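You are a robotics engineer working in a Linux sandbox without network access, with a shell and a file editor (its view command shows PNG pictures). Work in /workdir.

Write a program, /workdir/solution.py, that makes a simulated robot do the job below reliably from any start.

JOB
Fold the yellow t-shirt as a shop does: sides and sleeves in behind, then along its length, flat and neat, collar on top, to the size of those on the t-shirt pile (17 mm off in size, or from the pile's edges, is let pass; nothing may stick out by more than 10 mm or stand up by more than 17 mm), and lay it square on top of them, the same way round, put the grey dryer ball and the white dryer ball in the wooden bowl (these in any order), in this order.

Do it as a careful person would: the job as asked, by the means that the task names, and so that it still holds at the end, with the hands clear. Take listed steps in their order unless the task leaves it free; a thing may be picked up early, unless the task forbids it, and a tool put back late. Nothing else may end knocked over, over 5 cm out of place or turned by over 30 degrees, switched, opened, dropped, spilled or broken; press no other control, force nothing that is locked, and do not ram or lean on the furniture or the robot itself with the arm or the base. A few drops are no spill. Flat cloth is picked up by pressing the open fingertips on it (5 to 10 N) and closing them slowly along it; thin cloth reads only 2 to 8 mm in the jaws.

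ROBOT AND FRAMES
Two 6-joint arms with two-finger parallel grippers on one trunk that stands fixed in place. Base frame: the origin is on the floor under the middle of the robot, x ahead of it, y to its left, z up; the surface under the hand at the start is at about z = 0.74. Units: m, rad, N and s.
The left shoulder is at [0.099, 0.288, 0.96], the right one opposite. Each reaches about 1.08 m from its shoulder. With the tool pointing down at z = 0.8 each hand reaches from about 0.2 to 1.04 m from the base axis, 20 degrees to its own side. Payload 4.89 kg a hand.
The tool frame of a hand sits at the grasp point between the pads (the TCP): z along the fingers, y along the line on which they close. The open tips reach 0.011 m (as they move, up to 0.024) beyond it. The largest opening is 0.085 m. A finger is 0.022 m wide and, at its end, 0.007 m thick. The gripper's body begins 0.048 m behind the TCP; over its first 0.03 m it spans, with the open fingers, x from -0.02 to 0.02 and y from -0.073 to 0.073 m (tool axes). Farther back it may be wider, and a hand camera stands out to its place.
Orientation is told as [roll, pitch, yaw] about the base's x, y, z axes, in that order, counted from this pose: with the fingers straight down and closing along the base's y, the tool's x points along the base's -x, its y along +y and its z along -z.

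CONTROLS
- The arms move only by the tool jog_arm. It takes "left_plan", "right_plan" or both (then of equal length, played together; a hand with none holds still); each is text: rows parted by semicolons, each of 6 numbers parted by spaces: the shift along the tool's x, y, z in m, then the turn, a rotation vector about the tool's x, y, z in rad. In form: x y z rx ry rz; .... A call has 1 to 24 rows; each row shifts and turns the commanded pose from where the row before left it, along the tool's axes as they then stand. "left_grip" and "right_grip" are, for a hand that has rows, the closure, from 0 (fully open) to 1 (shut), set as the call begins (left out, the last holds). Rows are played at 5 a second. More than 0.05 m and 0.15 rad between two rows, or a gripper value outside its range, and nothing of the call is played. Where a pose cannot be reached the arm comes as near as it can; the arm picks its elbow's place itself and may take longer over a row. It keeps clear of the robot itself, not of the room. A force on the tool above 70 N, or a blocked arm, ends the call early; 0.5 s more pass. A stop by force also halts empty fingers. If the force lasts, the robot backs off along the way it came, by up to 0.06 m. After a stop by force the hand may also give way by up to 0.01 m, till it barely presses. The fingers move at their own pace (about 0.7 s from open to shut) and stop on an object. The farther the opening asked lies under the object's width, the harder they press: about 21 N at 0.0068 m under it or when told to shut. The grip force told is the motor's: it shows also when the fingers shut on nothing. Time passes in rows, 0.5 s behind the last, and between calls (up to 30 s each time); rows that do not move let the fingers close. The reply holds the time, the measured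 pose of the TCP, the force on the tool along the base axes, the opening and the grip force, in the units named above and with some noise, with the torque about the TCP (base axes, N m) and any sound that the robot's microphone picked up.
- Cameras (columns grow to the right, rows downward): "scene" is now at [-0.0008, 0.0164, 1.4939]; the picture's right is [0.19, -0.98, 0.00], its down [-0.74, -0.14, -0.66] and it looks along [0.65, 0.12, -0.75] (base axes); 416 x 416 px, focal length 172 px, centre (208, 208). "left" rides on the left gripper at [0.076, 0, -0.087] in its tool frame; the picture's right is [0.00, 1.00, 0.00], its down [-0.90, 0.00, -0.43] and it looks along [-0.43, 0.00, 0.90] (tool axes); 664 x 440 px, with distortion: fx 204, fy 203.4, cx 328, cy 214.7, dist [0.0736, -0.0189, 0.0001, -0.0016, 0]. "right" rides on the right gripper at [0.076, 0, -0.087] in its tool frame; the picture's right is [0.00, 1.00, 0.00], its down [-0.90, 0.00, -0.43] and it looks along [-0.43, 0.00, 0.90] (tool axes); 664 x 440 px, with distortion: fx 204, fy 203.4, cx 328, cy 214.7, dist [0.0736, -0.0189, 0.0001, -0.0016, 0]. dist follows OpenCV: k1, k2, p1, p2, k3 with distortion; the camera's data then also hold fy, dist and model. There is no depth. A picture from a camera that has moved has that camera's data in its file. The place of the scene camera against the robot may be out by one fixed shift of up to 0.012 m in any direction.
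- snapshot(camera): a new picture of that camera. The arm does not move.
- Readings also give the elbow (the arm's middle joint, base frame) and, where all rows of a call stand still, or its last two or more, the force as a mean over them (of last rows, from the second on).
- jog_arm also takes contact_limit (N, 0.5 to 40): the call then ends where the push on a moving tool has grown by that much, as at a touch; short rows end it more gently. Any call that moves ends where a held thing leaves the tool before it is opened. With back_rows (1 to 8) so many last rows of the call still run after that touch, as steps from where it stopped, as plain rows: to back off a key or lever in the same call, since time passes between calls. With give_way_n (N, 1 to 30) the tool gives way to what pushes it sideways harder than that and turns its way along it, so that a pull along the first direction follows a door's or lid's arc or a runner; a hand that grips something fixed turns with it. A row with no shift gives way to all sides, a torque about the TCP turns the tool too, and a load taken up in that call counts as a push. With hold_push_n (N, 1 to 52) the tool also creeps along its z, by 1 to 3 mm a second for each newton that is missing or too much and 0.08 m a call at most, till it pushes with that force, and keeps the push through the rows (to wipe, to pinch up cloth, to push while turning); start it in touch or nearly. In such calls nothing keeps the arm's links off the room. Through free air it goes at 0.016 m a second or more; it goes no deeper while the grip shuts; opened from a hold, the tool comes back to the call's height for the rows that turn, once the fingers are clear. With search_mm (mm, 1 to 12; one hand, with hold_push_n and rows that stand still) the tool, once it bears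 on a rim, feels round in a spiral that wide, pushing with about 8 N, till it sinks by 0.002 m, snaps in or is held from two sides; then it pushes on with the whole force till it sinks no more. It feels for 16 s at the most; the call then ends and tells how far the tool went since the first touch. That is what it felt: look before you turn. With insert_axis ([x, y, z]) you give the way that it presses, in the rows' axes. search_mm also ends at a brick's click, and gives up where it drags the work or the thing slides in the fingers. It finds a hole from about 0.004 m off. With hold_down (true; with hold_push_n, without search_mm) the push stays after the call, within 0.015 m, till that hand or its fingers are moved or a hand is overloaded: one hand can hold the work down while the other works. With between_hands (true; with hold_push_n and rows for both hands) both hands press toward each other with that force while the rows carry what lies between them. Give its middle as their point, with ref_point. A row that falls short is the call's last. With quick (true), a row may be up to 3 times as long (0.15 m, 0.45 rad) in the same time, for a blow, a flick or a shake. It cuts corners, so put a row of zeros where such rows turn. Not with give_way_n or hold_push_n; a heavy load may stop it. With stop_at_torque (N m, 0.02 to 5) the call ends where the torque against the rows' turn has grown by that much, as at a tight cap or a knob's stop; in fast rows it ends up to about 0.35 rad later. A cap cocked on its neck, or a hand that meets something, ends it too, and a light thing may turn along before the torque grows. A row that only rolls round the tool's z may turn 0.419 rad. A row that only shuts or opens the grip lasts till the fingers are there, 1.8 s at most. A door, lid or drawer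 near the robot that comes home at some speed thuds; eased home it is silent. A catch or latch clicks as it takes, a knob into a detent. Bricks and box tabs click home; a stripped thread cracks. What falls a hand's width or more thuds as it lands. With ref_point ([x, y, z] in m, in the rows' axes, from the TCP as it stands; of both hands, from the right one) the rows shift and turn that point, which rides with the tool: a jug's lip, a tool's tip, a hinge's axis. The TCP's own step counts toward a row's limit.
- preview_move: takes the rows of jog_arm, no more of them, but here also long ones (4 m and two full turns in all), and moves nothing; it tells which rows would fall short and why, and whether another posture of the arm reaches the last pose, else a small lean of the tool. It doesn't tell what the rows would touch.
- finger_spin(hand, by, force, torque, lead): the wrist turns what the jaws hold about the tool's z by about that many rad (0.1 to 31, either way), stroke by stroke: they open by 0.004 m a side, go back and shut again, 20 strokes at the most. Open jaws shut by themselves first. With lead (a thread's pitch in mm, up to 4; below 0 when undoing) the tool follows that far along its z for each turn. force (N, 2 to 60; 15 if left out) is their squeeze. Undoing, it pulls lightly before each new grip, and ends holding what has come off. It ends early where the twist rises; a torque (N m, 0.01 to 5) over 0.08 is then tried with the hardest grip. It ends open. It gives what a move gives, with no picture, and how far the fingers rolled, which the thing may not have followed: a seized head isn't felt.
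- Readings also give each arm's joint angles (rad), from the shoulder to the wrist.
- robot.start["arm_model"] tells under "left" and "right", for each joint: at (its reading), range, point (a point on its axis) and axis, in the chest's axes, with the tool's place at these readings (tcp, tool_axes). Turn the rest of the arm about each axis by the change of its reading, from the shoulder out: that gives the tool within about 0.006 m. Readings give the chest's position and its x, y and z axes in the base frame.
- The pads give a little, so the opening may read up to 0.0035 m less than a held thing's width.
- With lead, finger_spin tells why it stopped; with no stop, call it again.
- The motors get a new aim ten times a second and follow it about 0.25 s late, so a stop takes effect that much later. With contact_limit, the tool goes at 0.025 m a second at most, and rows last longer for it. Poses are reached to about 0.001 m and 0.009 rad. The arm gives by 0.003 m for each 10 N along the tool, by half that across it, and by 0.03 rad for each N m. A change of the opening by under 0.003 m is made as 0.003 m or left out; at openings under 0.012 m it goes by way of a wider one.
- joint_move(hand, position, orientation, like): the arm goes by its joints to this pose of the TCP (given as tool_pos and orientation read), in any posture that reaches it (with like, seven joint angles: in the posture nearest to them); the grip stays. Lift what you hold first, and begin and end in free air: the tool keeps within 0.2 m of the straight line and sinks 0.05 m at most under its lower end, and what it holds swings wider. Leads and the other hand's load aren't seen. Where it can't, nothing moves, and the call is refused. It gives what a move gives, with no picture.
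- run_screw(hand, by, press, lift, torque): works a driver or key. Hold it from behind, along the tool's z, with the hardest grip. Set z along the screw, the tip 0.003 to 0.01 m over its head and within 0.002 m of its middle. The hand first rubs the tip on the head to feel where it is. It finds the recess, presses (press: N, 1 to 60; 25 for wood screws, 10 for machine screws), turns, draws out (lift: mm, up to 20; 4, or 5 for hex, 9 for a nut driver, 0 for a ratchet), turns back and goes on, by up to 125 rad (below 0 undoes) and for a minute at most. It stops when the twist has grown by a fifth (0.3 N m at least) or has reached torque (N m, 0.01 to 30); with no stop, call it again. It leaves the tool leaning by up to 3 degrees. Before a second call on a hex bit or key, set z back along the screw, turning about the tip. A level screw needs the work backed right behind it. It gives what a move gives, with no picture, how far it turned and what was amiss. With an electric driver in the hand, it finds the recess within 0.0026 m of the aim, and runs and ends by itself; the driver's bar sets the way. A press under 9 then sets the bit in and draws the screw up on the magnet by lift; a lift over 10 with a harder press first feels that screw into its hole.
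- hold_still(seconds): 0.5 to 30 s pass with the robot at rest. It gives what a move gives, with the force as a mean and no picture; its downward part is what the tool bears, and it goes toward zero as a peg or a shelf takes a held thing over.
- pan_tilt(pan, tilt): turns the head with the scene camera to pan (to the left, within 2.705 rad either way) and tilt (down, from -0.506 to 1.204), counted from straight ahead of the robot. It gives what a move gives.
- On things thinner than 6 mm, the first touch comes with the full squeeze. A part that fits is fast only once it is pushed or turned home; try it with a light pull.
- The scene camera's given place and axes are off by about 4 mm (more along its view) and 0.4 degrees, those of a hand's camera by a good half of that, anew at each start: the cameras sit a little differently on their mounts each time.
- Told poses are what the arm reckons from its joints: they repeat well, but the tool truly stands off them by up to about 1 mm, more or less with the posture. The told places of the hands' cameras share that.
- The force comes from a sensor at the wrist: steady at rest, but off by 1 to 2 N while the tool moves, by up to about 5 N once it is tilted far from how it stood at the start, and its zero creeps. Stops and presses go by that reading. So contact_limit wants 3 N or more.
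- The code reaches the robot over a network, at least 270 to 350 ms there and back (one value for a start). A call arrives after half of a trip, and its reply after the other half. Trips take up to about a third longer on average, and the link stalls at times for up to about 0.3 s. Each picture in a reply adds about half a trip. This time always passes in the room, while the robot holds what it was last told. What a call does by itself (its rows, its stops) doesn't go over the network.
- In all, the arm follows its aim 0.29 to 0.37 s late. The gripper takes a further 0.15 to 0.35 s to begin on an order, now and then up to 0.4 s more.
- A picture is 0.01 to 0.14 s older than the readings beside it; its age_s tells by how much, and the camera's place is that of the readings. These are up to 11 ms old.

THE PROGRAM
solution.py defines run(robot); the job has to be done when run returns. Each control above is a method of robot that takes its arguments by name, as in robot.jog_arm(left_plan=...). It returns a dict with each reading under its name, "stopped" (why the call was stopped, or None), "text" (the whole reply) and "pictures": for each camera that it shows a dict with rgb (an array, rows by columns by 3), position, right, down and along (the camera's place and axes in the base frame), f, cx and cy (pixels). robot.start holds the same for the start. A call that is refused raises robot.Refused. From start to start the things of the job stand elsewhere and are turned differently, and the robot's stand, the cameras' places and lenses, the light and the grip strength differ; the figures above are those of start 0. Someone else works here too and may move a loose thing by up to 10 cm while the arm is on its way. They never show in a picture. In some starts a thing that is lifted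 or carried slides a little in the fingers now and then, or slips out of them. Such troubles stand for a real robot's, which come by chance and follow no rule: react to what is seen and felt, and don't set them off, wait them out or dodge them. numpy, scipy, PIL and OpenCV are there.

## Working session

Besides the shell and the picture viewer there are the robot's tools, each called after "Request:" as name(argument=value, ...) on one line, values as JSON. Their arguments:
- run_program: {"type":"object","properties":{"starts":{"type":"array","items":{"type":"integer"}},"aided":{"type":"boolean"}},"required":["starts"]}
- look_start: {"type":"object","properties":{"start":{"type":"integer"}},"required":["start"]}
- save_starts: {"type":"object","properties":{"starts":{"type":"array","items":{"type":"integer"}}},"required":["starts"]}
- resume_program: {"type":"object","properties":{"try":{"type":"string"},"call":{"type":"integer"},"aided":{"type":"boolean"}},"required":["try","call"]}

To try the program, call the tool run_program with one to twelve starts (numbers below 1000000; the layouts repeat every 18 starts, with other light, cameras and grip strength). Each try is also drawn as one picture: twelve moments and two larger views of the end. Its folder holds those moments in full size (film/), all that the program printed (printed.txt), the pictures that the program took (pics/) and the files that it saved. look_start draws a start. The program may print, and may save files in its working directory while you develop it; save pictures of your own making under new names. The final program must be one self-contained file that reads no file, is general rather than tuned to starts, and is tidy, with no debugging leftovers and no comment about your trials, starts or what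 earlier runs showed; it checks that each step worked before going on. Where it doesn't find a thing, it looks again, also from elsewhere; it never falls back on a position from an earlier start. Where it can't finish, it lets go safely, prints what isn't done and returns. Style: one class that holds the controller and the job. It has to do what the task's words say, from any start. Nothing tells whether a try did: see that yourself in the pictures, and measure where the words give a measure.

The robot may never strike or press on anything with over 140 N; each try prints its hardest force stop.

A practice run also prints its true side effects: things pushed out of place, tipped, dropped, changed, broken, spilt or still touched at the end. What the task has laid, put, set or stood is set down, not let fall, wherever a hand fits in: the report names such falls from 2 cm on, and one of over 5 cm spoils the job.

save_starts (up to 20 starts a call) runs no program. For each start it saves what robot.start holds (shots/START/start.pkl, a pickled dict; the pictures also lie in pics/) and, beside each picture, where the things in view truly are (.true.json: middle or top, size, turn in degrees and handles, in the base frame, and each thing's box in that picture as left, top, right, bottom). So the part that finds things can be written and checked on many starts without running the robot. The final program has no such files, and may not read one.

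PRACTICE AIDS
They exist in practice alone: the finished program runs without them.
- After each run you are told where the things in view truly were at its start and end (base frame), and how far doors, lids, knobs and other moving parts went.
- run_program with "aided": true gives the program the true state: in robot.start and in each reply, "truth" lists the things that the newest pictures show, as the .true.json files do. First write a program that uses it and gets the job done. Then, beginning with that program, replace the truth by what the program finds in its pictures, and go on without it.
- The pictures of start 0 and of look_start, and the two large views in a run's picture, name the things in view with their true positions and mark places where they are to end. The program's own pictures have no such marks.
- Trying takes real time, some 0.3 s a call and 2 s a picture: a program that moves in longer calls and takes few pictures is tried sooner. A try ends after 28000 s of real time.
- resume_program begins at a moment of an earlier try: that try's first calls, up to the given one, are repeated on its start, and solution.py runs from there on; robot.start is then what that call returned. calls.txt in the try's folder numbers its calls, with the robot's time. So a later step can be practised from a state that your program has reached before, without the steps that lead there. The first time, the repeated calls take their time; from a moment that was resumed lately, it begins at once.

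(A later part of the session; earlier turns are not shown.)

Request:
run_program(starts=[5,7,13,25,17,35,9,1,3,4,2,10], aided=true)

```text
start 5: the program ran to its end; ended at 462 s after 224 calls; force stops 0; side effects: none; picture: runs/025_start5/film.png
truly, at the start (base frame, m): yellow t-shirt middle [0.651, 0.487, 0.766], its own corners (two of the hem, then the upper outer ends) [[0.668, 0.479, 0.741], [0.64, 0.539, 0.741], [0.621, 0.577, 0.745], [0.71, 0.408, 0.741]], the middle of its top edge [0.661, 0.602, 0.741], 24% lying open; grey dryer ball middle [0.928, -0.128, 0.765], turned -108.0 degrees; bowl top [0.896, 0.532, 0.746], turned -103.0 degrees; white dryer ball middle [0.901, -0.276, 0.765], turned -103.0 degrees
truly, at the end (base frame, m): yellow t-shirt middle [0.654, -0.114, 0.794], its own corners (two of the hem, then the upper outer ends) [[0.734, -0.082, 0.79], [0.746, -0.112, 0.784], [0.656, -0.045, 0.793], [0.693, -0.162, 0.799]], the middle of its top edge [0.757, -0.079, 0.783], 25% lying open; grey dryer ball middle [0.868, 0.528, 0.771], turned -65.0 degrees; bowl top [0.896, 0.532, 0.746], turned -103.0 degrees; white dryer ball middle [0.92, 0.538, 0.771], turned -96.0 degrees; folded blue t-shirt middle [0.664, -0.127, 0.771], turned -75.0 degrees; folded green t-shirt middle [0.665, -0.125, 0.75], turned -77.0 degrees
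Handling the shirt was broken off: the fingers shut on nothing

start 7: the program ran to its end; ended at 472 s after 216 calls; force stops 0; side effects: none; picture: runs/025_start7/film.png
truly, at the start (base frame, m): yellow t-shirt middle [0.409, 0.011, 0.766], its own corners (two of the hem, then the upper outer ends) [[0.428, 0.007, 0.741], [0.386, 0.059, 0.741], [0.359, 0.092, 0.745], [0.485, -0.052, 0.741]], the middle of its top edge [0.393, 0.125, 0.741], 24% lying open; grey dryer ball middle [0.721, -0.731, 0.765], turned -97.0 degrees; bowl top [0.577, 0.045, 0.746], turned -90.0 degrees; white dryer ball middle [0.624, -0.74, 0.765], turned -127.0 degrees; wooden bowl middle [0.577, 0.045, 0.763], turned -90.0 degrees; folded blue t-shirt middle [0.419, -0.775, 0.771], turned -78.0 degrees; folded green t-shirt middle [0.421, -0.777, 0.75], turned -80.0 degrees
truly, at the end (base frame, m): yellow t-shirt middle [0.425, -0.795, 0.794], its own corners (two of the hem, then the upper outer ends) [[0.502, -0.764, 0.794], [0.526, -0.789, 0.793], [0.426, -0.887, 0.768], [0.44, -0.748, 0.8]], the middle of its top edge [0.537, -0.782, 0.785], 27% lying open; grey dryer ball middle [0.721, -0.731, 0.765], turned -97.0 degrees; bowl top [0.576, 0.046, 0.746], turned -89.0 degrees; white dryer ball middle [0.596, 0.06, 0.771], turned -85.0 degrees; wooden bowl middle [0.576, 0.046, 0.763], turned -89.0 degrees; folded blue t-shirt middle [0.428, -0.766, 0.771], turned -77.0 degrees; folded green t-shirt middle [0.433, -0.762, 0.75], turned -79.0 degrees; dryer sheets box middle [0.88, -1.0, 0.79], turned -98.0 degrees; laundry whitener box middle [0.89, 0.2, 0.825], turned -84.0 degrees
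A go at putting the pile back ended early: the pile could not be moved.

start 13: the program ran to its end; ended at 471 s after 207 calls; force stops 0; side effects: sk ball white is still touched; picture: runs/025_start13/film.png
truly, at the start (base frame, m): yellow t-shirt middle [0.61, -0.05, 0.766], its own corners (two of the hem, then the upper outer ends) [[0.626, -0.058, 0.741], [0.599, 0.003, 0.741], [0.58, 0.041, 0.745], [0.668, -0.13, 0.741]], the middle of its top edge [0.621, 0.065, 0.741], 24% lying open; grey dryer ball middle [0.812, -0.723, 0.765], turned -58.0 degrees; bowl top [0.851, 0.019, 0.746], turned -88.0 degrees; white dryer ball middle [0.809, -0.824, 0.765], turned -102.0 degrees; wooden bowl middle [0.851, 0.019, 0.763], turned -88.0 degrees
truly, at the end (base frame, m): yellow t-shirt middle [0.6, -0.817, 0.794], its own corners (two of the hem, then the upper outer ends) [[0.689, -0.785, 0.793], [0.691, -0.811, 0.796], [0.624, -0.849, 0.79], [0.629, -0.858, 0.798]], the middle of its top edge [0.712, -0.826, 0.787], 27% lying open; grey dryer ball middle [0.883, 0.039, 0.772], turned -61.0 degrees; bowl top [0.851, 0.019, 0.746], turned -87.0 degrees; white dryer ball middle [0.808, -0.823, 0.765], turned -102.0 degrees; folded blue t-shirt middle [0.61, -0.795, 0.771], turned -87.0 degrees; folded green t-shirt middle [0.612, -0.796, 0.75], turned -90.0 degrees; dryer sheets box middle [1.08, -1.0, 0.79], turned -98.0 degrees; wooden bowl middle [0.851, 0.019, 0.763], turned -87.0 degrees

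start 25: the program ran to its end; ended at 452 s after 217 calls; force stops 0; side effects: none; picture: runs/025_start25/film.png
truly, at the start (base frame, m): yellow t-shirt middle [0.409, 0.011, 0.766], its own corners (two of the hem, then the upper outer ends) [[0.428, 0.007, 0.741], [0.386, 0.059, 0.741], [0.359, 0.092, 0.745], [0.485, -0.052, 0.741]], the middle of its top edge [0.393, 0.125, 0.741], 24% lying open; grey dryer ball middle [0.721, -0.731, 0.765], turned -97.0 degrees; bowl top [0.577, 0.045, 0.746], turned -90.0 degrees; white dryer ball middle [0.624, -0.74, 0.765], turned -127.0 degrees; wooden bowl middle [0.577, 0.045, 0.763], turned -90.0 degrees; folded blue t-shirt middle [0.419, -0.775, 0.771], turned -78.0 degrees; folded green t-shirt middle [0.421, -0.777, 0.75], turned -80.0 degrees
truly, at the end (base frame, m): yellow t-shirt middle [0.421, -0.792, 0.794], its own corners (two of the hem, then the upper outer ends) [[0.5, -0.76, 0.794], [0.514, -0.793, 0.796], [0.459, -0.79, 0.786], [0.423, -0.805, 0.797]], the middle of its top edge [0.532, -0.764, 0.783], 27% lying open; grey dryer ball middle [0.553, 0.025, 0.771], turned -90.0 degrees; bowl top [0.572, 0.044, 0.746], turned -82.0 degrees; white dryer ball middle [0.593, 0.061, 0.771], turned -93.0 degrees; wooden bowl middle [0.572, 0.044, 0.763], turned -82.0 degrees
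A go at putting the pile back ended early: the pile could not be moved.
A go at putting the balls in the bowl ended early: a ball is not in the bowl.
A go at putting the balls in the bowl ended early: not all things of the job are in sight.

start 17: the program ran to its end; ended at 345 s after 158 calls; force stops 0; side effects: none; picture: runs/025_start17/film.png
truly, at the start (base frame, m): yellow t-shirt middle [0.735, 0.302, 0.766], its own corners (two of the hem, then the upper outer ends) [[0.752, 0.294, 0.741], [0.723, 0.354, 0.741], [0.703, 0.392, 0.745], [0.795, 0.224, 0.741]], the middle of its top edge [0.743, 0.417, 0.741], 24% lying open; grey dryer ball middle [0.923, -0.341, 0.765], turned -56.0 degrees; bowl top [0.96, 0.426, 0.746], turned -104.0 degrees; white dryer ball middle [0.916, -0.441, 0.765], turned -103.0 degrees; folded blue t-shirt middle [0.723, -0.332, 0.771], turned -93.0 degrees; folded green t-shirt middle [0.721, -0.344, 0.75], turned -96.0 degrees
truly, at the end (base frame, m): yellow t-shirt middle [0.693, -0.337, 0.803], its own corners (two of the hem, then the upper outer ends) [[0.72, -0.415, 0.783], [0.78, -0.372, 0.789], [0.66, -0.347, 0.815], [0.723, -0.306, 0.805]], the middle of its top edge [0.782, -0.29, 0.783], 23% lying open; grey dryer ball middle [0.923, -0.341, 0.765], turned -56.0 degrees; bowl top [0.96, 0.426, 0.746], turned -104.0 degrees; white dryer ball middle [0.916, -0.441, 0.765], turned -103.0 degrees; folded blue t-shirt middle [0.733, -0.33, 0.771], turned -92.0 degrees; folded green t-shirt middle [0.727, -0.343, 0.75], turned -95.0 degrees
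Handling the shirt was broken off: a pose was out of reach
Handling the shirt was broken off: a pose was out of reach
Handling the shirt was broken off: a pose was out of reach
A go at first ended early: the shirt slipped from the fingers.
Not done: first.
Handling the shirt was broken off: the fingers shut on nothing
A go at second ended early: the shirt does not cover the pile.
Not done: second.

start 35: the program ran to its end; ended at 471 s after 223 calls; force stops 0; side effects: sk tee is still touched; picture: runs/025_start35/film.png
truly, at the start (base frame, m): yellow t-shirt middle [0.735, 0.302, 0.766], its own corners (two of the hem, then the upper outer ends) [[0.752, 0.294, 0.741], [0.723, 0.354, 0.741], [0.703, 0.392, 0.745], [0.795, 0.224, 0.741]], the middle of its top edge [0.743, 0.417, 0.741], 24% lying open; grey dryer ball middle [0.923, -0.341, 0.765], turned -56.0 degrees; bowl top [0.96, 0.426, 0.746], turned -104.0 degrees; white dryer ball middle [0.916, -0.441, 0.765], turned -103.0 degrees
truly, at the end (base frame, m): yellow t-shirt middle [0.85, -0.019, 0.751], its own corners (two of the hem, then the upper outer ends) [[0.907, 0.262, 0.745], [0.91, -0.016, 0.763], [0.843, -0.242, 0.744], [0.698, -0.006, 0.752]], the middle of its top edge [0.891, -0.179, 0.741], 39% lying open; grey dryer ball middle [0.923, -0.341, 0.765], turned -56.0 degrees; bowl top [0.96, 0.426, 0.746], turned -104.0 degrees; white dryer ball middle [0.916, -0.441, 0.765], turned -103.0 degrees; folded blue t-shirt middle [0.724, -0.334, 0.771], turned -93.0 degrees; folded green t-shirt middle [0.722, -0.345, 0.75], turned -96.0 degrees
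Handling the shirt was broken off: a pose was out of reach
Handling the shirt was broken off: a pose was out of reach
Handling the shirt was broken off: the fingers shut on nothing
Handling the shirt was broken off: the fingers shut on nothing
Handling the shirt was broken off: the fingers shut on nothing

start 9: the program ran to its end; ended at 472 s after 205 calls; force stops 0; side effects: sk tee is still touched; picture: runs/025_start9/film.png
truly, at the start (base frame, m): yellow t-shirt middle [0.639, 0.383, 0.766], its own corners (two of the hem, then the upper outer ends) [[0.657, 0.376, 0.741], [0.626, 0.435, 0.741], [0.606, 0.472, 0.745], [0.702, 0.307, 0.741]], the middle of its top edge [0.645, 0.498, 0.741], 24% lying open; grey dryer ball middle [0.948, -0.212, 0.765], turned -87.0 degrees; bowl top [0.843, 0.313, 0.746], turned -105.0 degrees; white dryer ball middle [0.889, -0.429, 0.765], turned -118.0 degrees; folded blue t-shirt middle [0.62, -0.427, 0.771], turned -99.0 degrees; folded green t-shirt middle [0.617, -0.44, 0.75], turned -102.0 degrees
truly, at the end (base frame, m): yellow t-shirt middle [0.713, 0.006, 0.752], its own corners (two of the hem, then the upper outer ends) [[0.788, 0.029, 0.762], [0.786, -0.017, 0.762], [0.759, 0.0, 0.745], [0.733, -0.026, 0.752]], the middle of its top edge [0.791, -0.002, 0.757], 23% lying open; grey dryer ball middle [0.964, -0.501, 0.765], turned -87.0 degrees; bowl top [0.843, 0.313, 0.746], turned -105.0 degrees; white dryer ball middle [0.889, -0.429, 0.765], turned -118.0 degrees; wooden bowl middle [0.843, 0.313, 0.763], turned -105.0 degrees; folded blue t-shirt middle [0.62, -0.427, 0.771], turned -99.0 degrees; folded green t-shirt middle [0.617, -0.44, 0.75], turned -102.0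 degrees

start 1: the program ran to its end; ended at 471 s after 217 calls; force stops 2, the hardest at 70 N; side effects: sk tee is still touched; picture: runs/025_start1/film.png
truly, at the start (base frame, m): yellow t-shirt middle [0.354, 0.384, 0.766], its own corners (two of the hem, then the upper outer ends) [[0.369, 0.373, 0.741], [0.354, 0.438, 0.741], [0.345, 0.479, 0.745], [0.394, 0.294, 0.741]], the middle of its top edge [0.389, 0.494, 0.741], 23% lying open; grey dryer ball middle [0.479, -0.232, 0.765], turned -78.0 degrees; bowl top [0.628, 0.461, 0.746], turned -64.0 degrees; white dryer ball middle [0.608, -0.27, 0.765], turned -88.0 degrees; wooden bowl middle [0.628, 0.461, 0.763], turned -64.0 degrees
truly, at the end (base frame, m): yellow t-shirt middle [0.227, 0.032, 1.001], its own corners (two of the hem, then the upper outer ends) [[0.23, -0.233, 1.08], [0.212, -0.091, 0.844], [0.2, 0.235, 0.986], [0.199, 0.02, 0.855]], the middle of its top edge [0.219, 0.165, 1.069], 19% lying open; grey dryer ball middle [0.661, -0.356, 0.765], turned -78.0 degrees; bowl top [0.628, 0.461, 0.746], turned -64.0 degrees; white dryer ball middle [0.56, -0.356, 0.765], turned -87.0 degrees; folded blue t-shirt middle [0.367, -0.388, 0.771], turned -84.0 degrees; folded green t-shirt middle [0.369, -0.393, 0.75], turned -86.0 degrees
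Handling the shirt was broken off: stopped in row 4 (left hand): the force on the tool passed its limit at 70 N (the readings are from after the stop); the commanded pose is now the measured one
Handling the shirt was broken off: stopped in row 4 (left hand): the force on the tool passed its limit at 70 N (the readings are from after the stop); the commanded pose is now the measured one

start 3: the program ran to its end; ended at 473 s after 217 calls; force stops 0; side effects: sk tee is still touched; picture: runs/025_start3/film.png
truly, at the start (base frame, m): yellow t-shirt middle [0.321, 0.374, 0.766], its own corners (two of the hem, then the upper outer ends) [[0.339, 0.368, 0.741], [0.303, 0.424, 0.741], [0.28, 0.46, 0.745], [0.389, 0.303, 0.741]], the middle of its top edge [0.317, 0.489, 0.741], 24% lying open; grey dryer ball middle [0.693, -0.32, 0.765], turned -119.0 degrees; bowl top [0.542, 0.274, 0.746], turned -89.0 degrees; white dryer ball middle [0.641, -0.406, 0.765], turned -117.0 degrees; wooden bowl middle [0.542, 0.274, 0.763], turned -89.0 degrees; laundry whitener box middle [0.84, 0.55, 0.825], turned -84.0 degrees; folded blue t-shirt middle [0.379, -0.399, 0.771], turned -88.0 degrees
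truly, at the end (base frame, m): yellow t-shirt middle [0.235, -0.017, 0.991], its own corners (two of the hem, then the upper outer ends) [[0.254, -0.231, 1.048], [0.239, -0.135, 0.884], [0.214, 0.139, 0.918], [0.21, -0.088, 0.988]], the middle of its top edge [0.213, 0.086, 1.026], 22% lying open; grey dryer ball middle [0.738, -0.459, 0.765], turned -119.0 degrees; bowl top [0.542, 0.274, 0.746], turned -89.0 degrees; white dryer ball middle [0.641, -0.406, 0.765], turned -117.0 degrees; folded blue t-shirt middle [0.379, -0.399, 0.771], turned -88.0 degrees; folded green t-shirt middle [0.379, -0.407, 0.75], turned -90.0 degrees

start 4: the program ran to its end; ended at 464 s after 213 calls; force stops 0; side effects: none; picture: runs/025_start4/film.png
truly, at the start (base frame, m): yellow t-shirt middle [0.574, 0.255, 0.766], its own corners (two of the hem, then the upper outer ends) [[0.591, 0.246, 0.741], [0.565, 0.308, 0.741], [0.548, 0.346, 0.745], [0.63, 0.173, 0.741]], the middle of its top edge [0.589, 0.369, 0.741], 24% lying open; grey dryer ball middle [0.782, -0.323, 0.765], turned -82.0 degrees; bowl top [0.796, 0.45, 0.746], turned -63.0 degrees; white dryer ball middle [0.837, -0.48, 0.765], turned -106.0 degrees; folded blue t-shirt middle [0.574, -0.441, 0.771], turned -94.0 degrees; wooden bowl middle [0.796, 0.45, 0.763], turned -63.0 degrees; folded green t-shirt middle [0.572, -0.454, 0.75], turned -97.0 degrees
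truly, at the end (base frame, m): yellow t-shirt middle [0.576, -0.438, 0.794], its own corners (two of the hem, then the upper outer ends) [[0.681, -0.423, 0.787], [0.667, -0.464, 0.8], [0.605, -0.486, 0.791], [0.59, -0.413, 0.786]], the middle of its top edge [0.679, -0.449, 0.794], 26% lying open; grey dryer ball middle [0.782, -0.323, 0.765], turned -82.0 degrees; bowl top [0.796, 0.45, 0.746], turned -63.0 degrees; white dryer ball middle [0.837, -0.48, 0.765], turned -106.0 degrees; folded blue t-shirt middle [0.574, -0.441, 0.771], turned -94.0 degrees; folded green t-shirt middle [0.572, -0.454, 0.75], turned -97.0 degrees

start 2: the program ran to its end; ended at 471 s after 211 calls; force stops 0; side effects: none; picture: runs/025_start2/film.png
truly, at the start (base frame, m): yellow t-shirt middle [0.611, 0.424, 0.766], its own corners (two of the hem, then the upper outer ends) [[0.629, 0.421, 0.741], [0.584, 0.47, 0.741], [0.555, 0.501, 0.745], [0.691, 0.366, 0.741]], the middle of its top edge [0.586, 0.536, 0.741], 24% lying open; grey dryer ball middle [0.925, -0.195, 0.765], turned -117.0 degrees; bowl top [0.843, 0.452, 0.746], turned -94.0 degrees; white dryer ball middle [0.864, -0.4, 0.765], turned -64.0 degrees; folded blue t-shirt middle [0.606, -0.427, 0.771], turned -84.0 degrees; folded green t-shirt middle [0.608, -0.432, 0.75], turned -87.0 degrees; wooden bowl middle [0.843, 0.452, 0.763], turned -94.0 degrees
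truly, at the end (base frame, m): yellow t-shirt middle [0.686, 0.018, 0.744], its own corners (two of the hem, then the upper outer ends) [[0.839, -0.201, 0.744], [0.537, -0.217, 0.746], [0.445, 0.126, 0.746], [0.843, 0.163, 0.755]], the middle of its top edge [0.684, 0.215, 0.742], 96% lying open; grey dryer ball middle [0.963, -0.358, 0.765], turned -108.0 degrees; bowl top [0.843, 0.452, 0.746], turned -94.0 degrees; white dryer ball middle [0.864, -0.4, 0.765], turned -64.0 degrees; folded blue t-shirt middle [0.606, -0.427, 0.771], turned -84.0 degrees; folded green t-shirt middle [0.608, -0.432, 0.75], turned -87.0 degrees; dryer sheets box middle [1.08, -0.6, 0.79], turned -98.0 degrees
Handling the shirt was broken off: the fingers shut on nothing
A go at first ended early: the shirt is not true to the pile.
Not done: first.

start 10: the program ran to its end; ended at 425 s after 187 calls; force stops 0; side effects: none; picture: runs/025_start10/film.png
truly, at the start (base frame, m): yellow t-shirt middle [0.592, 0.344, 0.766], its own corners (two of the hem, then the upper outer ends) [[0.61, 0.337, 0.741], [0.576, 0.395, 0.741], [0.554, 0.431, 0.745], [0.659, 0.271, 0.741]], the middle of its top edge [0.592, 0.459, 0.741], 24% lying open; grey dryer ball middle [0.855, -0.326, 0.765], turned -70.0 degrees; bowl top [0.784, 0.364, 0.746], turned -64.0 degrees; white dryer ball middle [0.767, -0.392, 0.765], turned -119.0 degrees; wooden bowl middle [0.784, 0.364, 0.763], turned -64.0 degrees; folded blue t-shirt middle [0.563, -0.463, 0.771], turned -92.0 degrees
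truly, at the end (base frame, m): yellow t-shirt middle [0.557, -0.459, 0.794], its own corners (two of the hem, then the upper outer ends) [[0.655, -0.44, 0.794], [0.653, -0.502, 0.794], [0.57, -0.488, 0.789], [0.565, -0.509, 0.802]], the middle of its top edge [0.659, -0.456, 0.783], 28% lying open; grey dryer ball middle [0.855, -0.326, 0.765], turned -70.0 degrees; white dryer ball middle [0.767, -0.392, 0.765], turned -119.0 degrees; folded blue t-shirt middle [0.563, -0.463, 0.771], turned -92.0 degrees; folded green t-shirt middle [0.561, -0.474, 0.75], turned -95.0 degrees
```

```bash
cd /workdir; cp -r src old/v025; for s in 5 7 13 25; do echo "== $s"; grep -E "^\{|^box|^print|^beyond|CHECK|HEM|NUDGE|HEIGHT|^end at|short by|TIME|Trace|FORCED|^fit|SURVEY|touch|^bowl" runs/025_start$s/log.txt | cut -c1-150 | grep -v "^box\|ok$" ; done
```

```text
== 5
{'over2': 0.008, 'bulge2': 0.7, 'inward': True, 'drag': 0.04, 'low': -0.004, 'off': 0.003, 'pat': 0.031, 'redo': False}
SURVEY [[0.5, -0.595], [1.26, 0.9]] {'bowl': [0.901, 0.534], 'pile': [0.671, -0.131], 'first ball': [0.906, -0.273], 'second ball': [0.933, -0.126]}
touch 0.0007 stopped in row 6 (right hand): the force on the tool changed by as much as was asked; the commanded pose now lies on the row's line, as f
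touch -0.0001 stopped in row 6 (right hand): the force on the tool changed by as much as was asked; the commanded pose now lies on the row's line, as 
fit 0.33 hem 0.00 neck 0.00 sleeves [0.98 0.  ] area 0.037 print 0 along 31
fit 0.41 hem 0.60 neck 0.00 sleeves [0.   0.12] area 0.062 print 0 along -151
fit 0.51 hem 0.00 neck 0.00 sleeves [0.22 1.  ] area 0.081 print 0 along 138
fit 0.85 hem 1.00 neck 0.00 sleeves [0.79 0.2 ] area 0.095 print 0 along -11
fit 1.39 hem 1.00 neck 1.00 sleeves [0.82 1.  ] area 0.144 print 0 along 180
CHECK 0.0165 / 0.0150 the sides are not folded in neatly
end at 0.4384 inset 0.0185
end at 0.4322 inset 0.0185
print to end 0.1368 aside 0.0041
end at 0.2066 inset 0.0243
end at 0.2113 inset 0.0289
beyond far,left / near,right [[0.0058, 0.004], [-0.0087, -0.0131]] size [-0.0029 -0.0091]
NUDGE off 0.0095 half 0.0865 [-0.  1.] -0.06
beyond far,left / near,right [[0.006, 0.004], [-0.0087, -0.0131]] size [-0.0026 -0.0091]
NUDGE off 0.0095 half 0.0865 [-0.  1.] -0.06
beyond far,left / near,right [[0.006, 0.0025], [-0.0087, -0.0131]] size [-0.0027 -0.0106]
NUDGE off 0.0088 half 0.0857 [-0.  1.] -0.06
HEIGHT 0.034
beyond far,left / near,right [[0.01, -0.0053], [-0.0117, -0.0074]] size [-0.0016 -0.0127]
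NUDGE off 0.0027 half 0.0841 [-0.  1.] -0.06
HEIGHT 0.033
print to end 0.1435 aside 0.0020
SURVEY [[0.5, -0.595], [1.26, 0.9]] {'bowl': [0.899, 0.533], 'pile': [0.671, -0.131], 'first ball': [0.904, -0.37], 'second ball': [0.964, -0.453]}
touch 0.0007 stopped in row 6 (right hand): the force on the tool changed by as much as was asked; the commanded pose now lies on the row's line, as f
bowl [0.89589857 0.53484   ] inside [] offset 0.024000000000000035
touch -0.0004 stopped in row 6 (left hand): the force on the tool changed by as much as was asked; the commanded pose now lies on the row's line, as f
touch 0.0004 stopped in row 6 (right hand): the force on the tool changed by as much as was asked; the commanded pose now lies on the row's line, as f
bowl [0.89620857 0.53444   ] inside [array([0.91945857, 0.53944   ])] offset 0.028218442019077587
touch -0.0002 stopped in row 6 (left hand): the force on the tool changed by as much as was asked; the commanded pose now lies on the row's line, as f
== 7
{'over2': 0.008, 'bulge2': 0.6, 'inward': True, 'drag': 0.04, 'low': -0.004, 'off': 0.003, 'pat': 0.031, 'redo': False}
SURVEY [[0.245, -1.155], [1.005, 0.345]] {'bowl': [0.576, 0.044], 'pile': [0.416, -0.779], 'first ball': [0.622, -0.745], 'second ball': [0.716, -0.73
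fit 0.34 hem 0.00 neck 0.00 sleeves [0.95 0.  ] area 0.039 print 0 along 45
fit 0.34 hem 0.00 neck 0.00 sleeves [0.22 0.  ] area 0.064 print 0 along -105
fit 0.67 hem 0.00 neck 0.17 sleeves [0.43 1.  ] area 0.094 print 0 along 137
fit 0.92 hem 1.00 neck 0.00 sleeves [0.8  0.43] area 0.107 print 0 along -6
fit 1.36 hem 1.00 neck 1.00 sleeves [0.73 1.  ] area 0.147 print 0 along -180
end at 0.4480 inset 0.0185
end at 0.4376 inset 0.0185
print to end 0.1633 aside 0.0010
CHECK 0.0162 / 0.0120 the shirt is not folded across neatly
end at 0.2120 inset 0.0235
end at 0.2242 inset 0.0327
end at 0.2120 inset 0.0235
end at 0.2242 inset 0.0327
beyond far,left / near,right [[0.0106, -0.0022], [-0.0179, 0.0222]] size [-0.0073  0.02  ]
NUDGE off 0.0122 half 0.1020 [ 0.1 -1. ] -0.06
beyond far,left / near,right [[0.0061, 0.0058], [-0.0108, 0.017]] size [-0.0046  0.0228]
NUDGE off 0.0056 half 0.1034 [ 0.1 -1. ] -0.06
beyond far,left / near,right [[0.0061, 0.0059], [-0.0108, 0.0173]] size [-0.0046  0.0232]
NUDGE off 0.0057 half 0.1036 [ 0.1 -1. ] -0.06
HEIGHT 0.046
beyond far,left / near,right [[0.0055, 0.0009], [-0.0094, 0.0171]] size [-0.0038  0.018 ]
NUDGE off 0.0084 half 0.1008 [ 0.1 -1. ] -0.06
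beyond far,left / near,right [[0.0056, 0.0012], [-0.009, 0.0158]] size [-0.0034  0.017 ]
NUDGE off 0.0076 half 0.1002 [ 0.1 -1. ] -0.06
beyond far,left / near,right [[0.0056, 0.0011], [-0.0096, 0.0159]] size [-0.004  0.017]
NUDGE off 0.0076 half 0.1003 [ 0.1 -1. ] -0.06
HEIGHT 0.04
CHECK 0.0161 / 0.0130 the shirt is not true to the pile
print to end 0.1491 aside 0.0008
CHECK 0.0103 / 0.0070 something sticks out of the folded shirt
SURVEY [[0.245, -1.155], [1.005, 0.345]] {'bowl': [0.574, 0.045], 'pile': [0.431, -0.79], 'first ball': [0.622, -0.746], 'second ball': [0.716, -0.738
bowl [0.57306    0.04189857] inside [] offset 0.024
touch 0.0 stopped in row 6 (right hand): the force on the tool changed by as much as was asked; the commanded pose now lies on the row's line, as far 
TIME UP
== 13
{'over2': 0.008, 'bulge2': 0.7, 'inward': True, 'drag': 0.04, 'low': 0.001, 'off': 0.003, 'pat': 0.031, 'redo': False}
SURVEY [[0.44, -1.135], [1.2, 0.35]] {'bowl': [0.852, 0.014], 'pile': [0.599, -0.805], 'first ball': [0.807, -0.718], 'second ball': [0.805, -0.814]}
fit 0.33 hem 0.00 neck 0.00 sleeves [0.97 0.  ] area 0.038 print 0 along 31
fit 0.35 hem 0.00 neck 0.00 sleeves [0.03 0.77] area 0.058 print 0 along 33
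fit 0.80 hem 0.00 neck 0.91 sleeves [0.75 1.  ] area 0.110 print 0 along 146
fit 0.93 hem 1.00 neck 0.00 sleeves [0.77 0.59] area 0.111 print 0 along -2
fit 1.39 hem 1.00 neck 1.00 sleeves [0.49 0.99] area 0.149 print 0 along 178
end at 0.4384 inset 0.0185
end at 0.4348 inset 0.0185
print to end 0.1538 aside -0.0013
end at 0.2247 inset 0.0385
end at 0.2255 inset 0.0385
end at 0.2247 inset 0.0385
end at 0.2255 inset 0.0385
beyond far,left / near,right [[-0.0063, -0.0024], [0.0051, 0.0023]] size [-0.0012 -0.0001]
NUDGE off 0.0057 half 0.1109 [-1.  -0.1] 0.0
beyond far,left / near,right [[-0.0034, 0.0022], [0.0064, -0.0026]] size [ 0.003  -0.0005]
NUDGE off 0.0049 half 0.1130 [-1.  -0.1] 0.0
beyond far,left / near,right [[-0.0045, 0.002], [0.0061, -0.0023]] size [ 0.0016 -0.0003]
NUDGE off 0.0053 half 0.1123 [-1.  -0.1] 0.0
HEIGHT 0.04
beyond far,left / near,right [[0.0028, 0.0024], [0.0041, -0.0014]] size [0.0069 0.0011]
NUDGE off 0.0031 half 0.0914 [-0.1  1. ] -0.06
beyond far,left / near,right [[-0.0065, -0.0021], [0.007, 0.0031]] size [0.0005 0.001 ]
NUDGE off 0.0068 half 0.1118 [-1.  -0.1] 0.0
beyond far,left / near,right [[-0.0042, 0.0023], [0.0066, -0.0022]] size [0.0024 0.0002]
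NUDGE off 0.0054 half 0.1127 [-1.  -0.1] 0.0
HEIGHT 0.036
print to end 0.1461 aside -0.0031
SURVEY [[0.44, -1.135], [1.2, 0.35]] {'bowl': [0.848, 0.021], 'pile': [0.612, -0.812], 'first ball': [0.806, -0.718], 'second ball': [0.806, -0.814]}
bowl [0.85321267 0.02225533] inside [] offset 0.024
touch 0.001 stopped in row 6 (right hand): the force on the tool changed by as much as was asked; the commanded pose now lies on the row's line, as fa
TIME UP
== 25
{'over2': 0.008, 'bulge2': 0.6, 'inward': True, 'drag': 0.04, 'low': 0.001, 'off': 0.003, 'pat': 0.031, 'redo': False}
SURVEY [[0.25, -1.145], [1.01, 0.35]] {'bowl': [0.577, 0.043], 'pile': [0.42, -0.773], 'first ball': [0.624, -0.739], 'second ball': [0.721, -0.731]}
fit 0.31 hem 0.00 neck 0.00 sleeves [0.97 0.  ] area 0.035 print 0 along 45
fit 0.36 hem 0.00 neck 0.85 sleeves [0.49 0.  ] area 0.072 print 1 along 36
fit 0.74 hem 0.00 neck 0.71 sleeves [0.54 1.  ] area 0.095 print 0 along 145
fit 0.90 hem 1.00 neck 0.00 sleeves [0.76 0.4 ] area 0.099 print 0 along -6
fit 1.38 hem 1.00 neck 1.00 sleeves [0.71 1.  ] area 0.143 print 0 along -178
end at 0.4281 inset 0.0185
end at 0.4274 inset 0.0185
print to end 0.1575 aside 0.0045
end at 0.2144 inset 0.0304
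end at 0.2190 inset 0.0350
end at 0.2144 inset 0.0304
end at 0.2190 inset 0.0350
beyond far,left / near,right [[0.0009, 0.0056], [0.0062, 0.0015]] size [0.0071 0.0071]
NUDGE off 0.0025 half 0.1150 [-1.  -0.1] 0.0
HEIGHT 0.035
beyond far,left / near,right [[0.0007, 0.0023], [0.0074, 0.0012]] size [0.0081 0.0035]
NUDGE off 0.0032 half 0.1154 [-1.  -0.1] 0.0
beyond far,left / near,right [[0.0009, 0.0033], [0.0053, -0.0002]] size [0.0061 0.0031]
NUDGE off 0.0018 half 0.1142 [-1.  -0.1] 0.0
HEIGHT 0.034
print to end 0.1514 aside 0.0009
SURVEY [[0.25, -1.145], [1.01, 0.35]] {'bowl': [0.574, 0.042], 'pile': [0.436, -0.785], 'first ball': [0.624, -0.74], 'second ball': [0.72, -0.731]}
bowl [0.57352174 0.04513461] inside [] offset 0.024000000000000025
touch -0.001 stopped in row 6 (right hand): the force on the tool changed by as much as was asked; the commanded pose now lies on the row's line, as f
bowl [0.57288507 0.04449794] inside [array([0.59368269, 0.06318842])] offset 0.02403797471075051
touch 0.0011 stopped in row 6 (right hand): the force on the tool changed by as much as was asked; the commanded pose now lies on the row's line, as f
```

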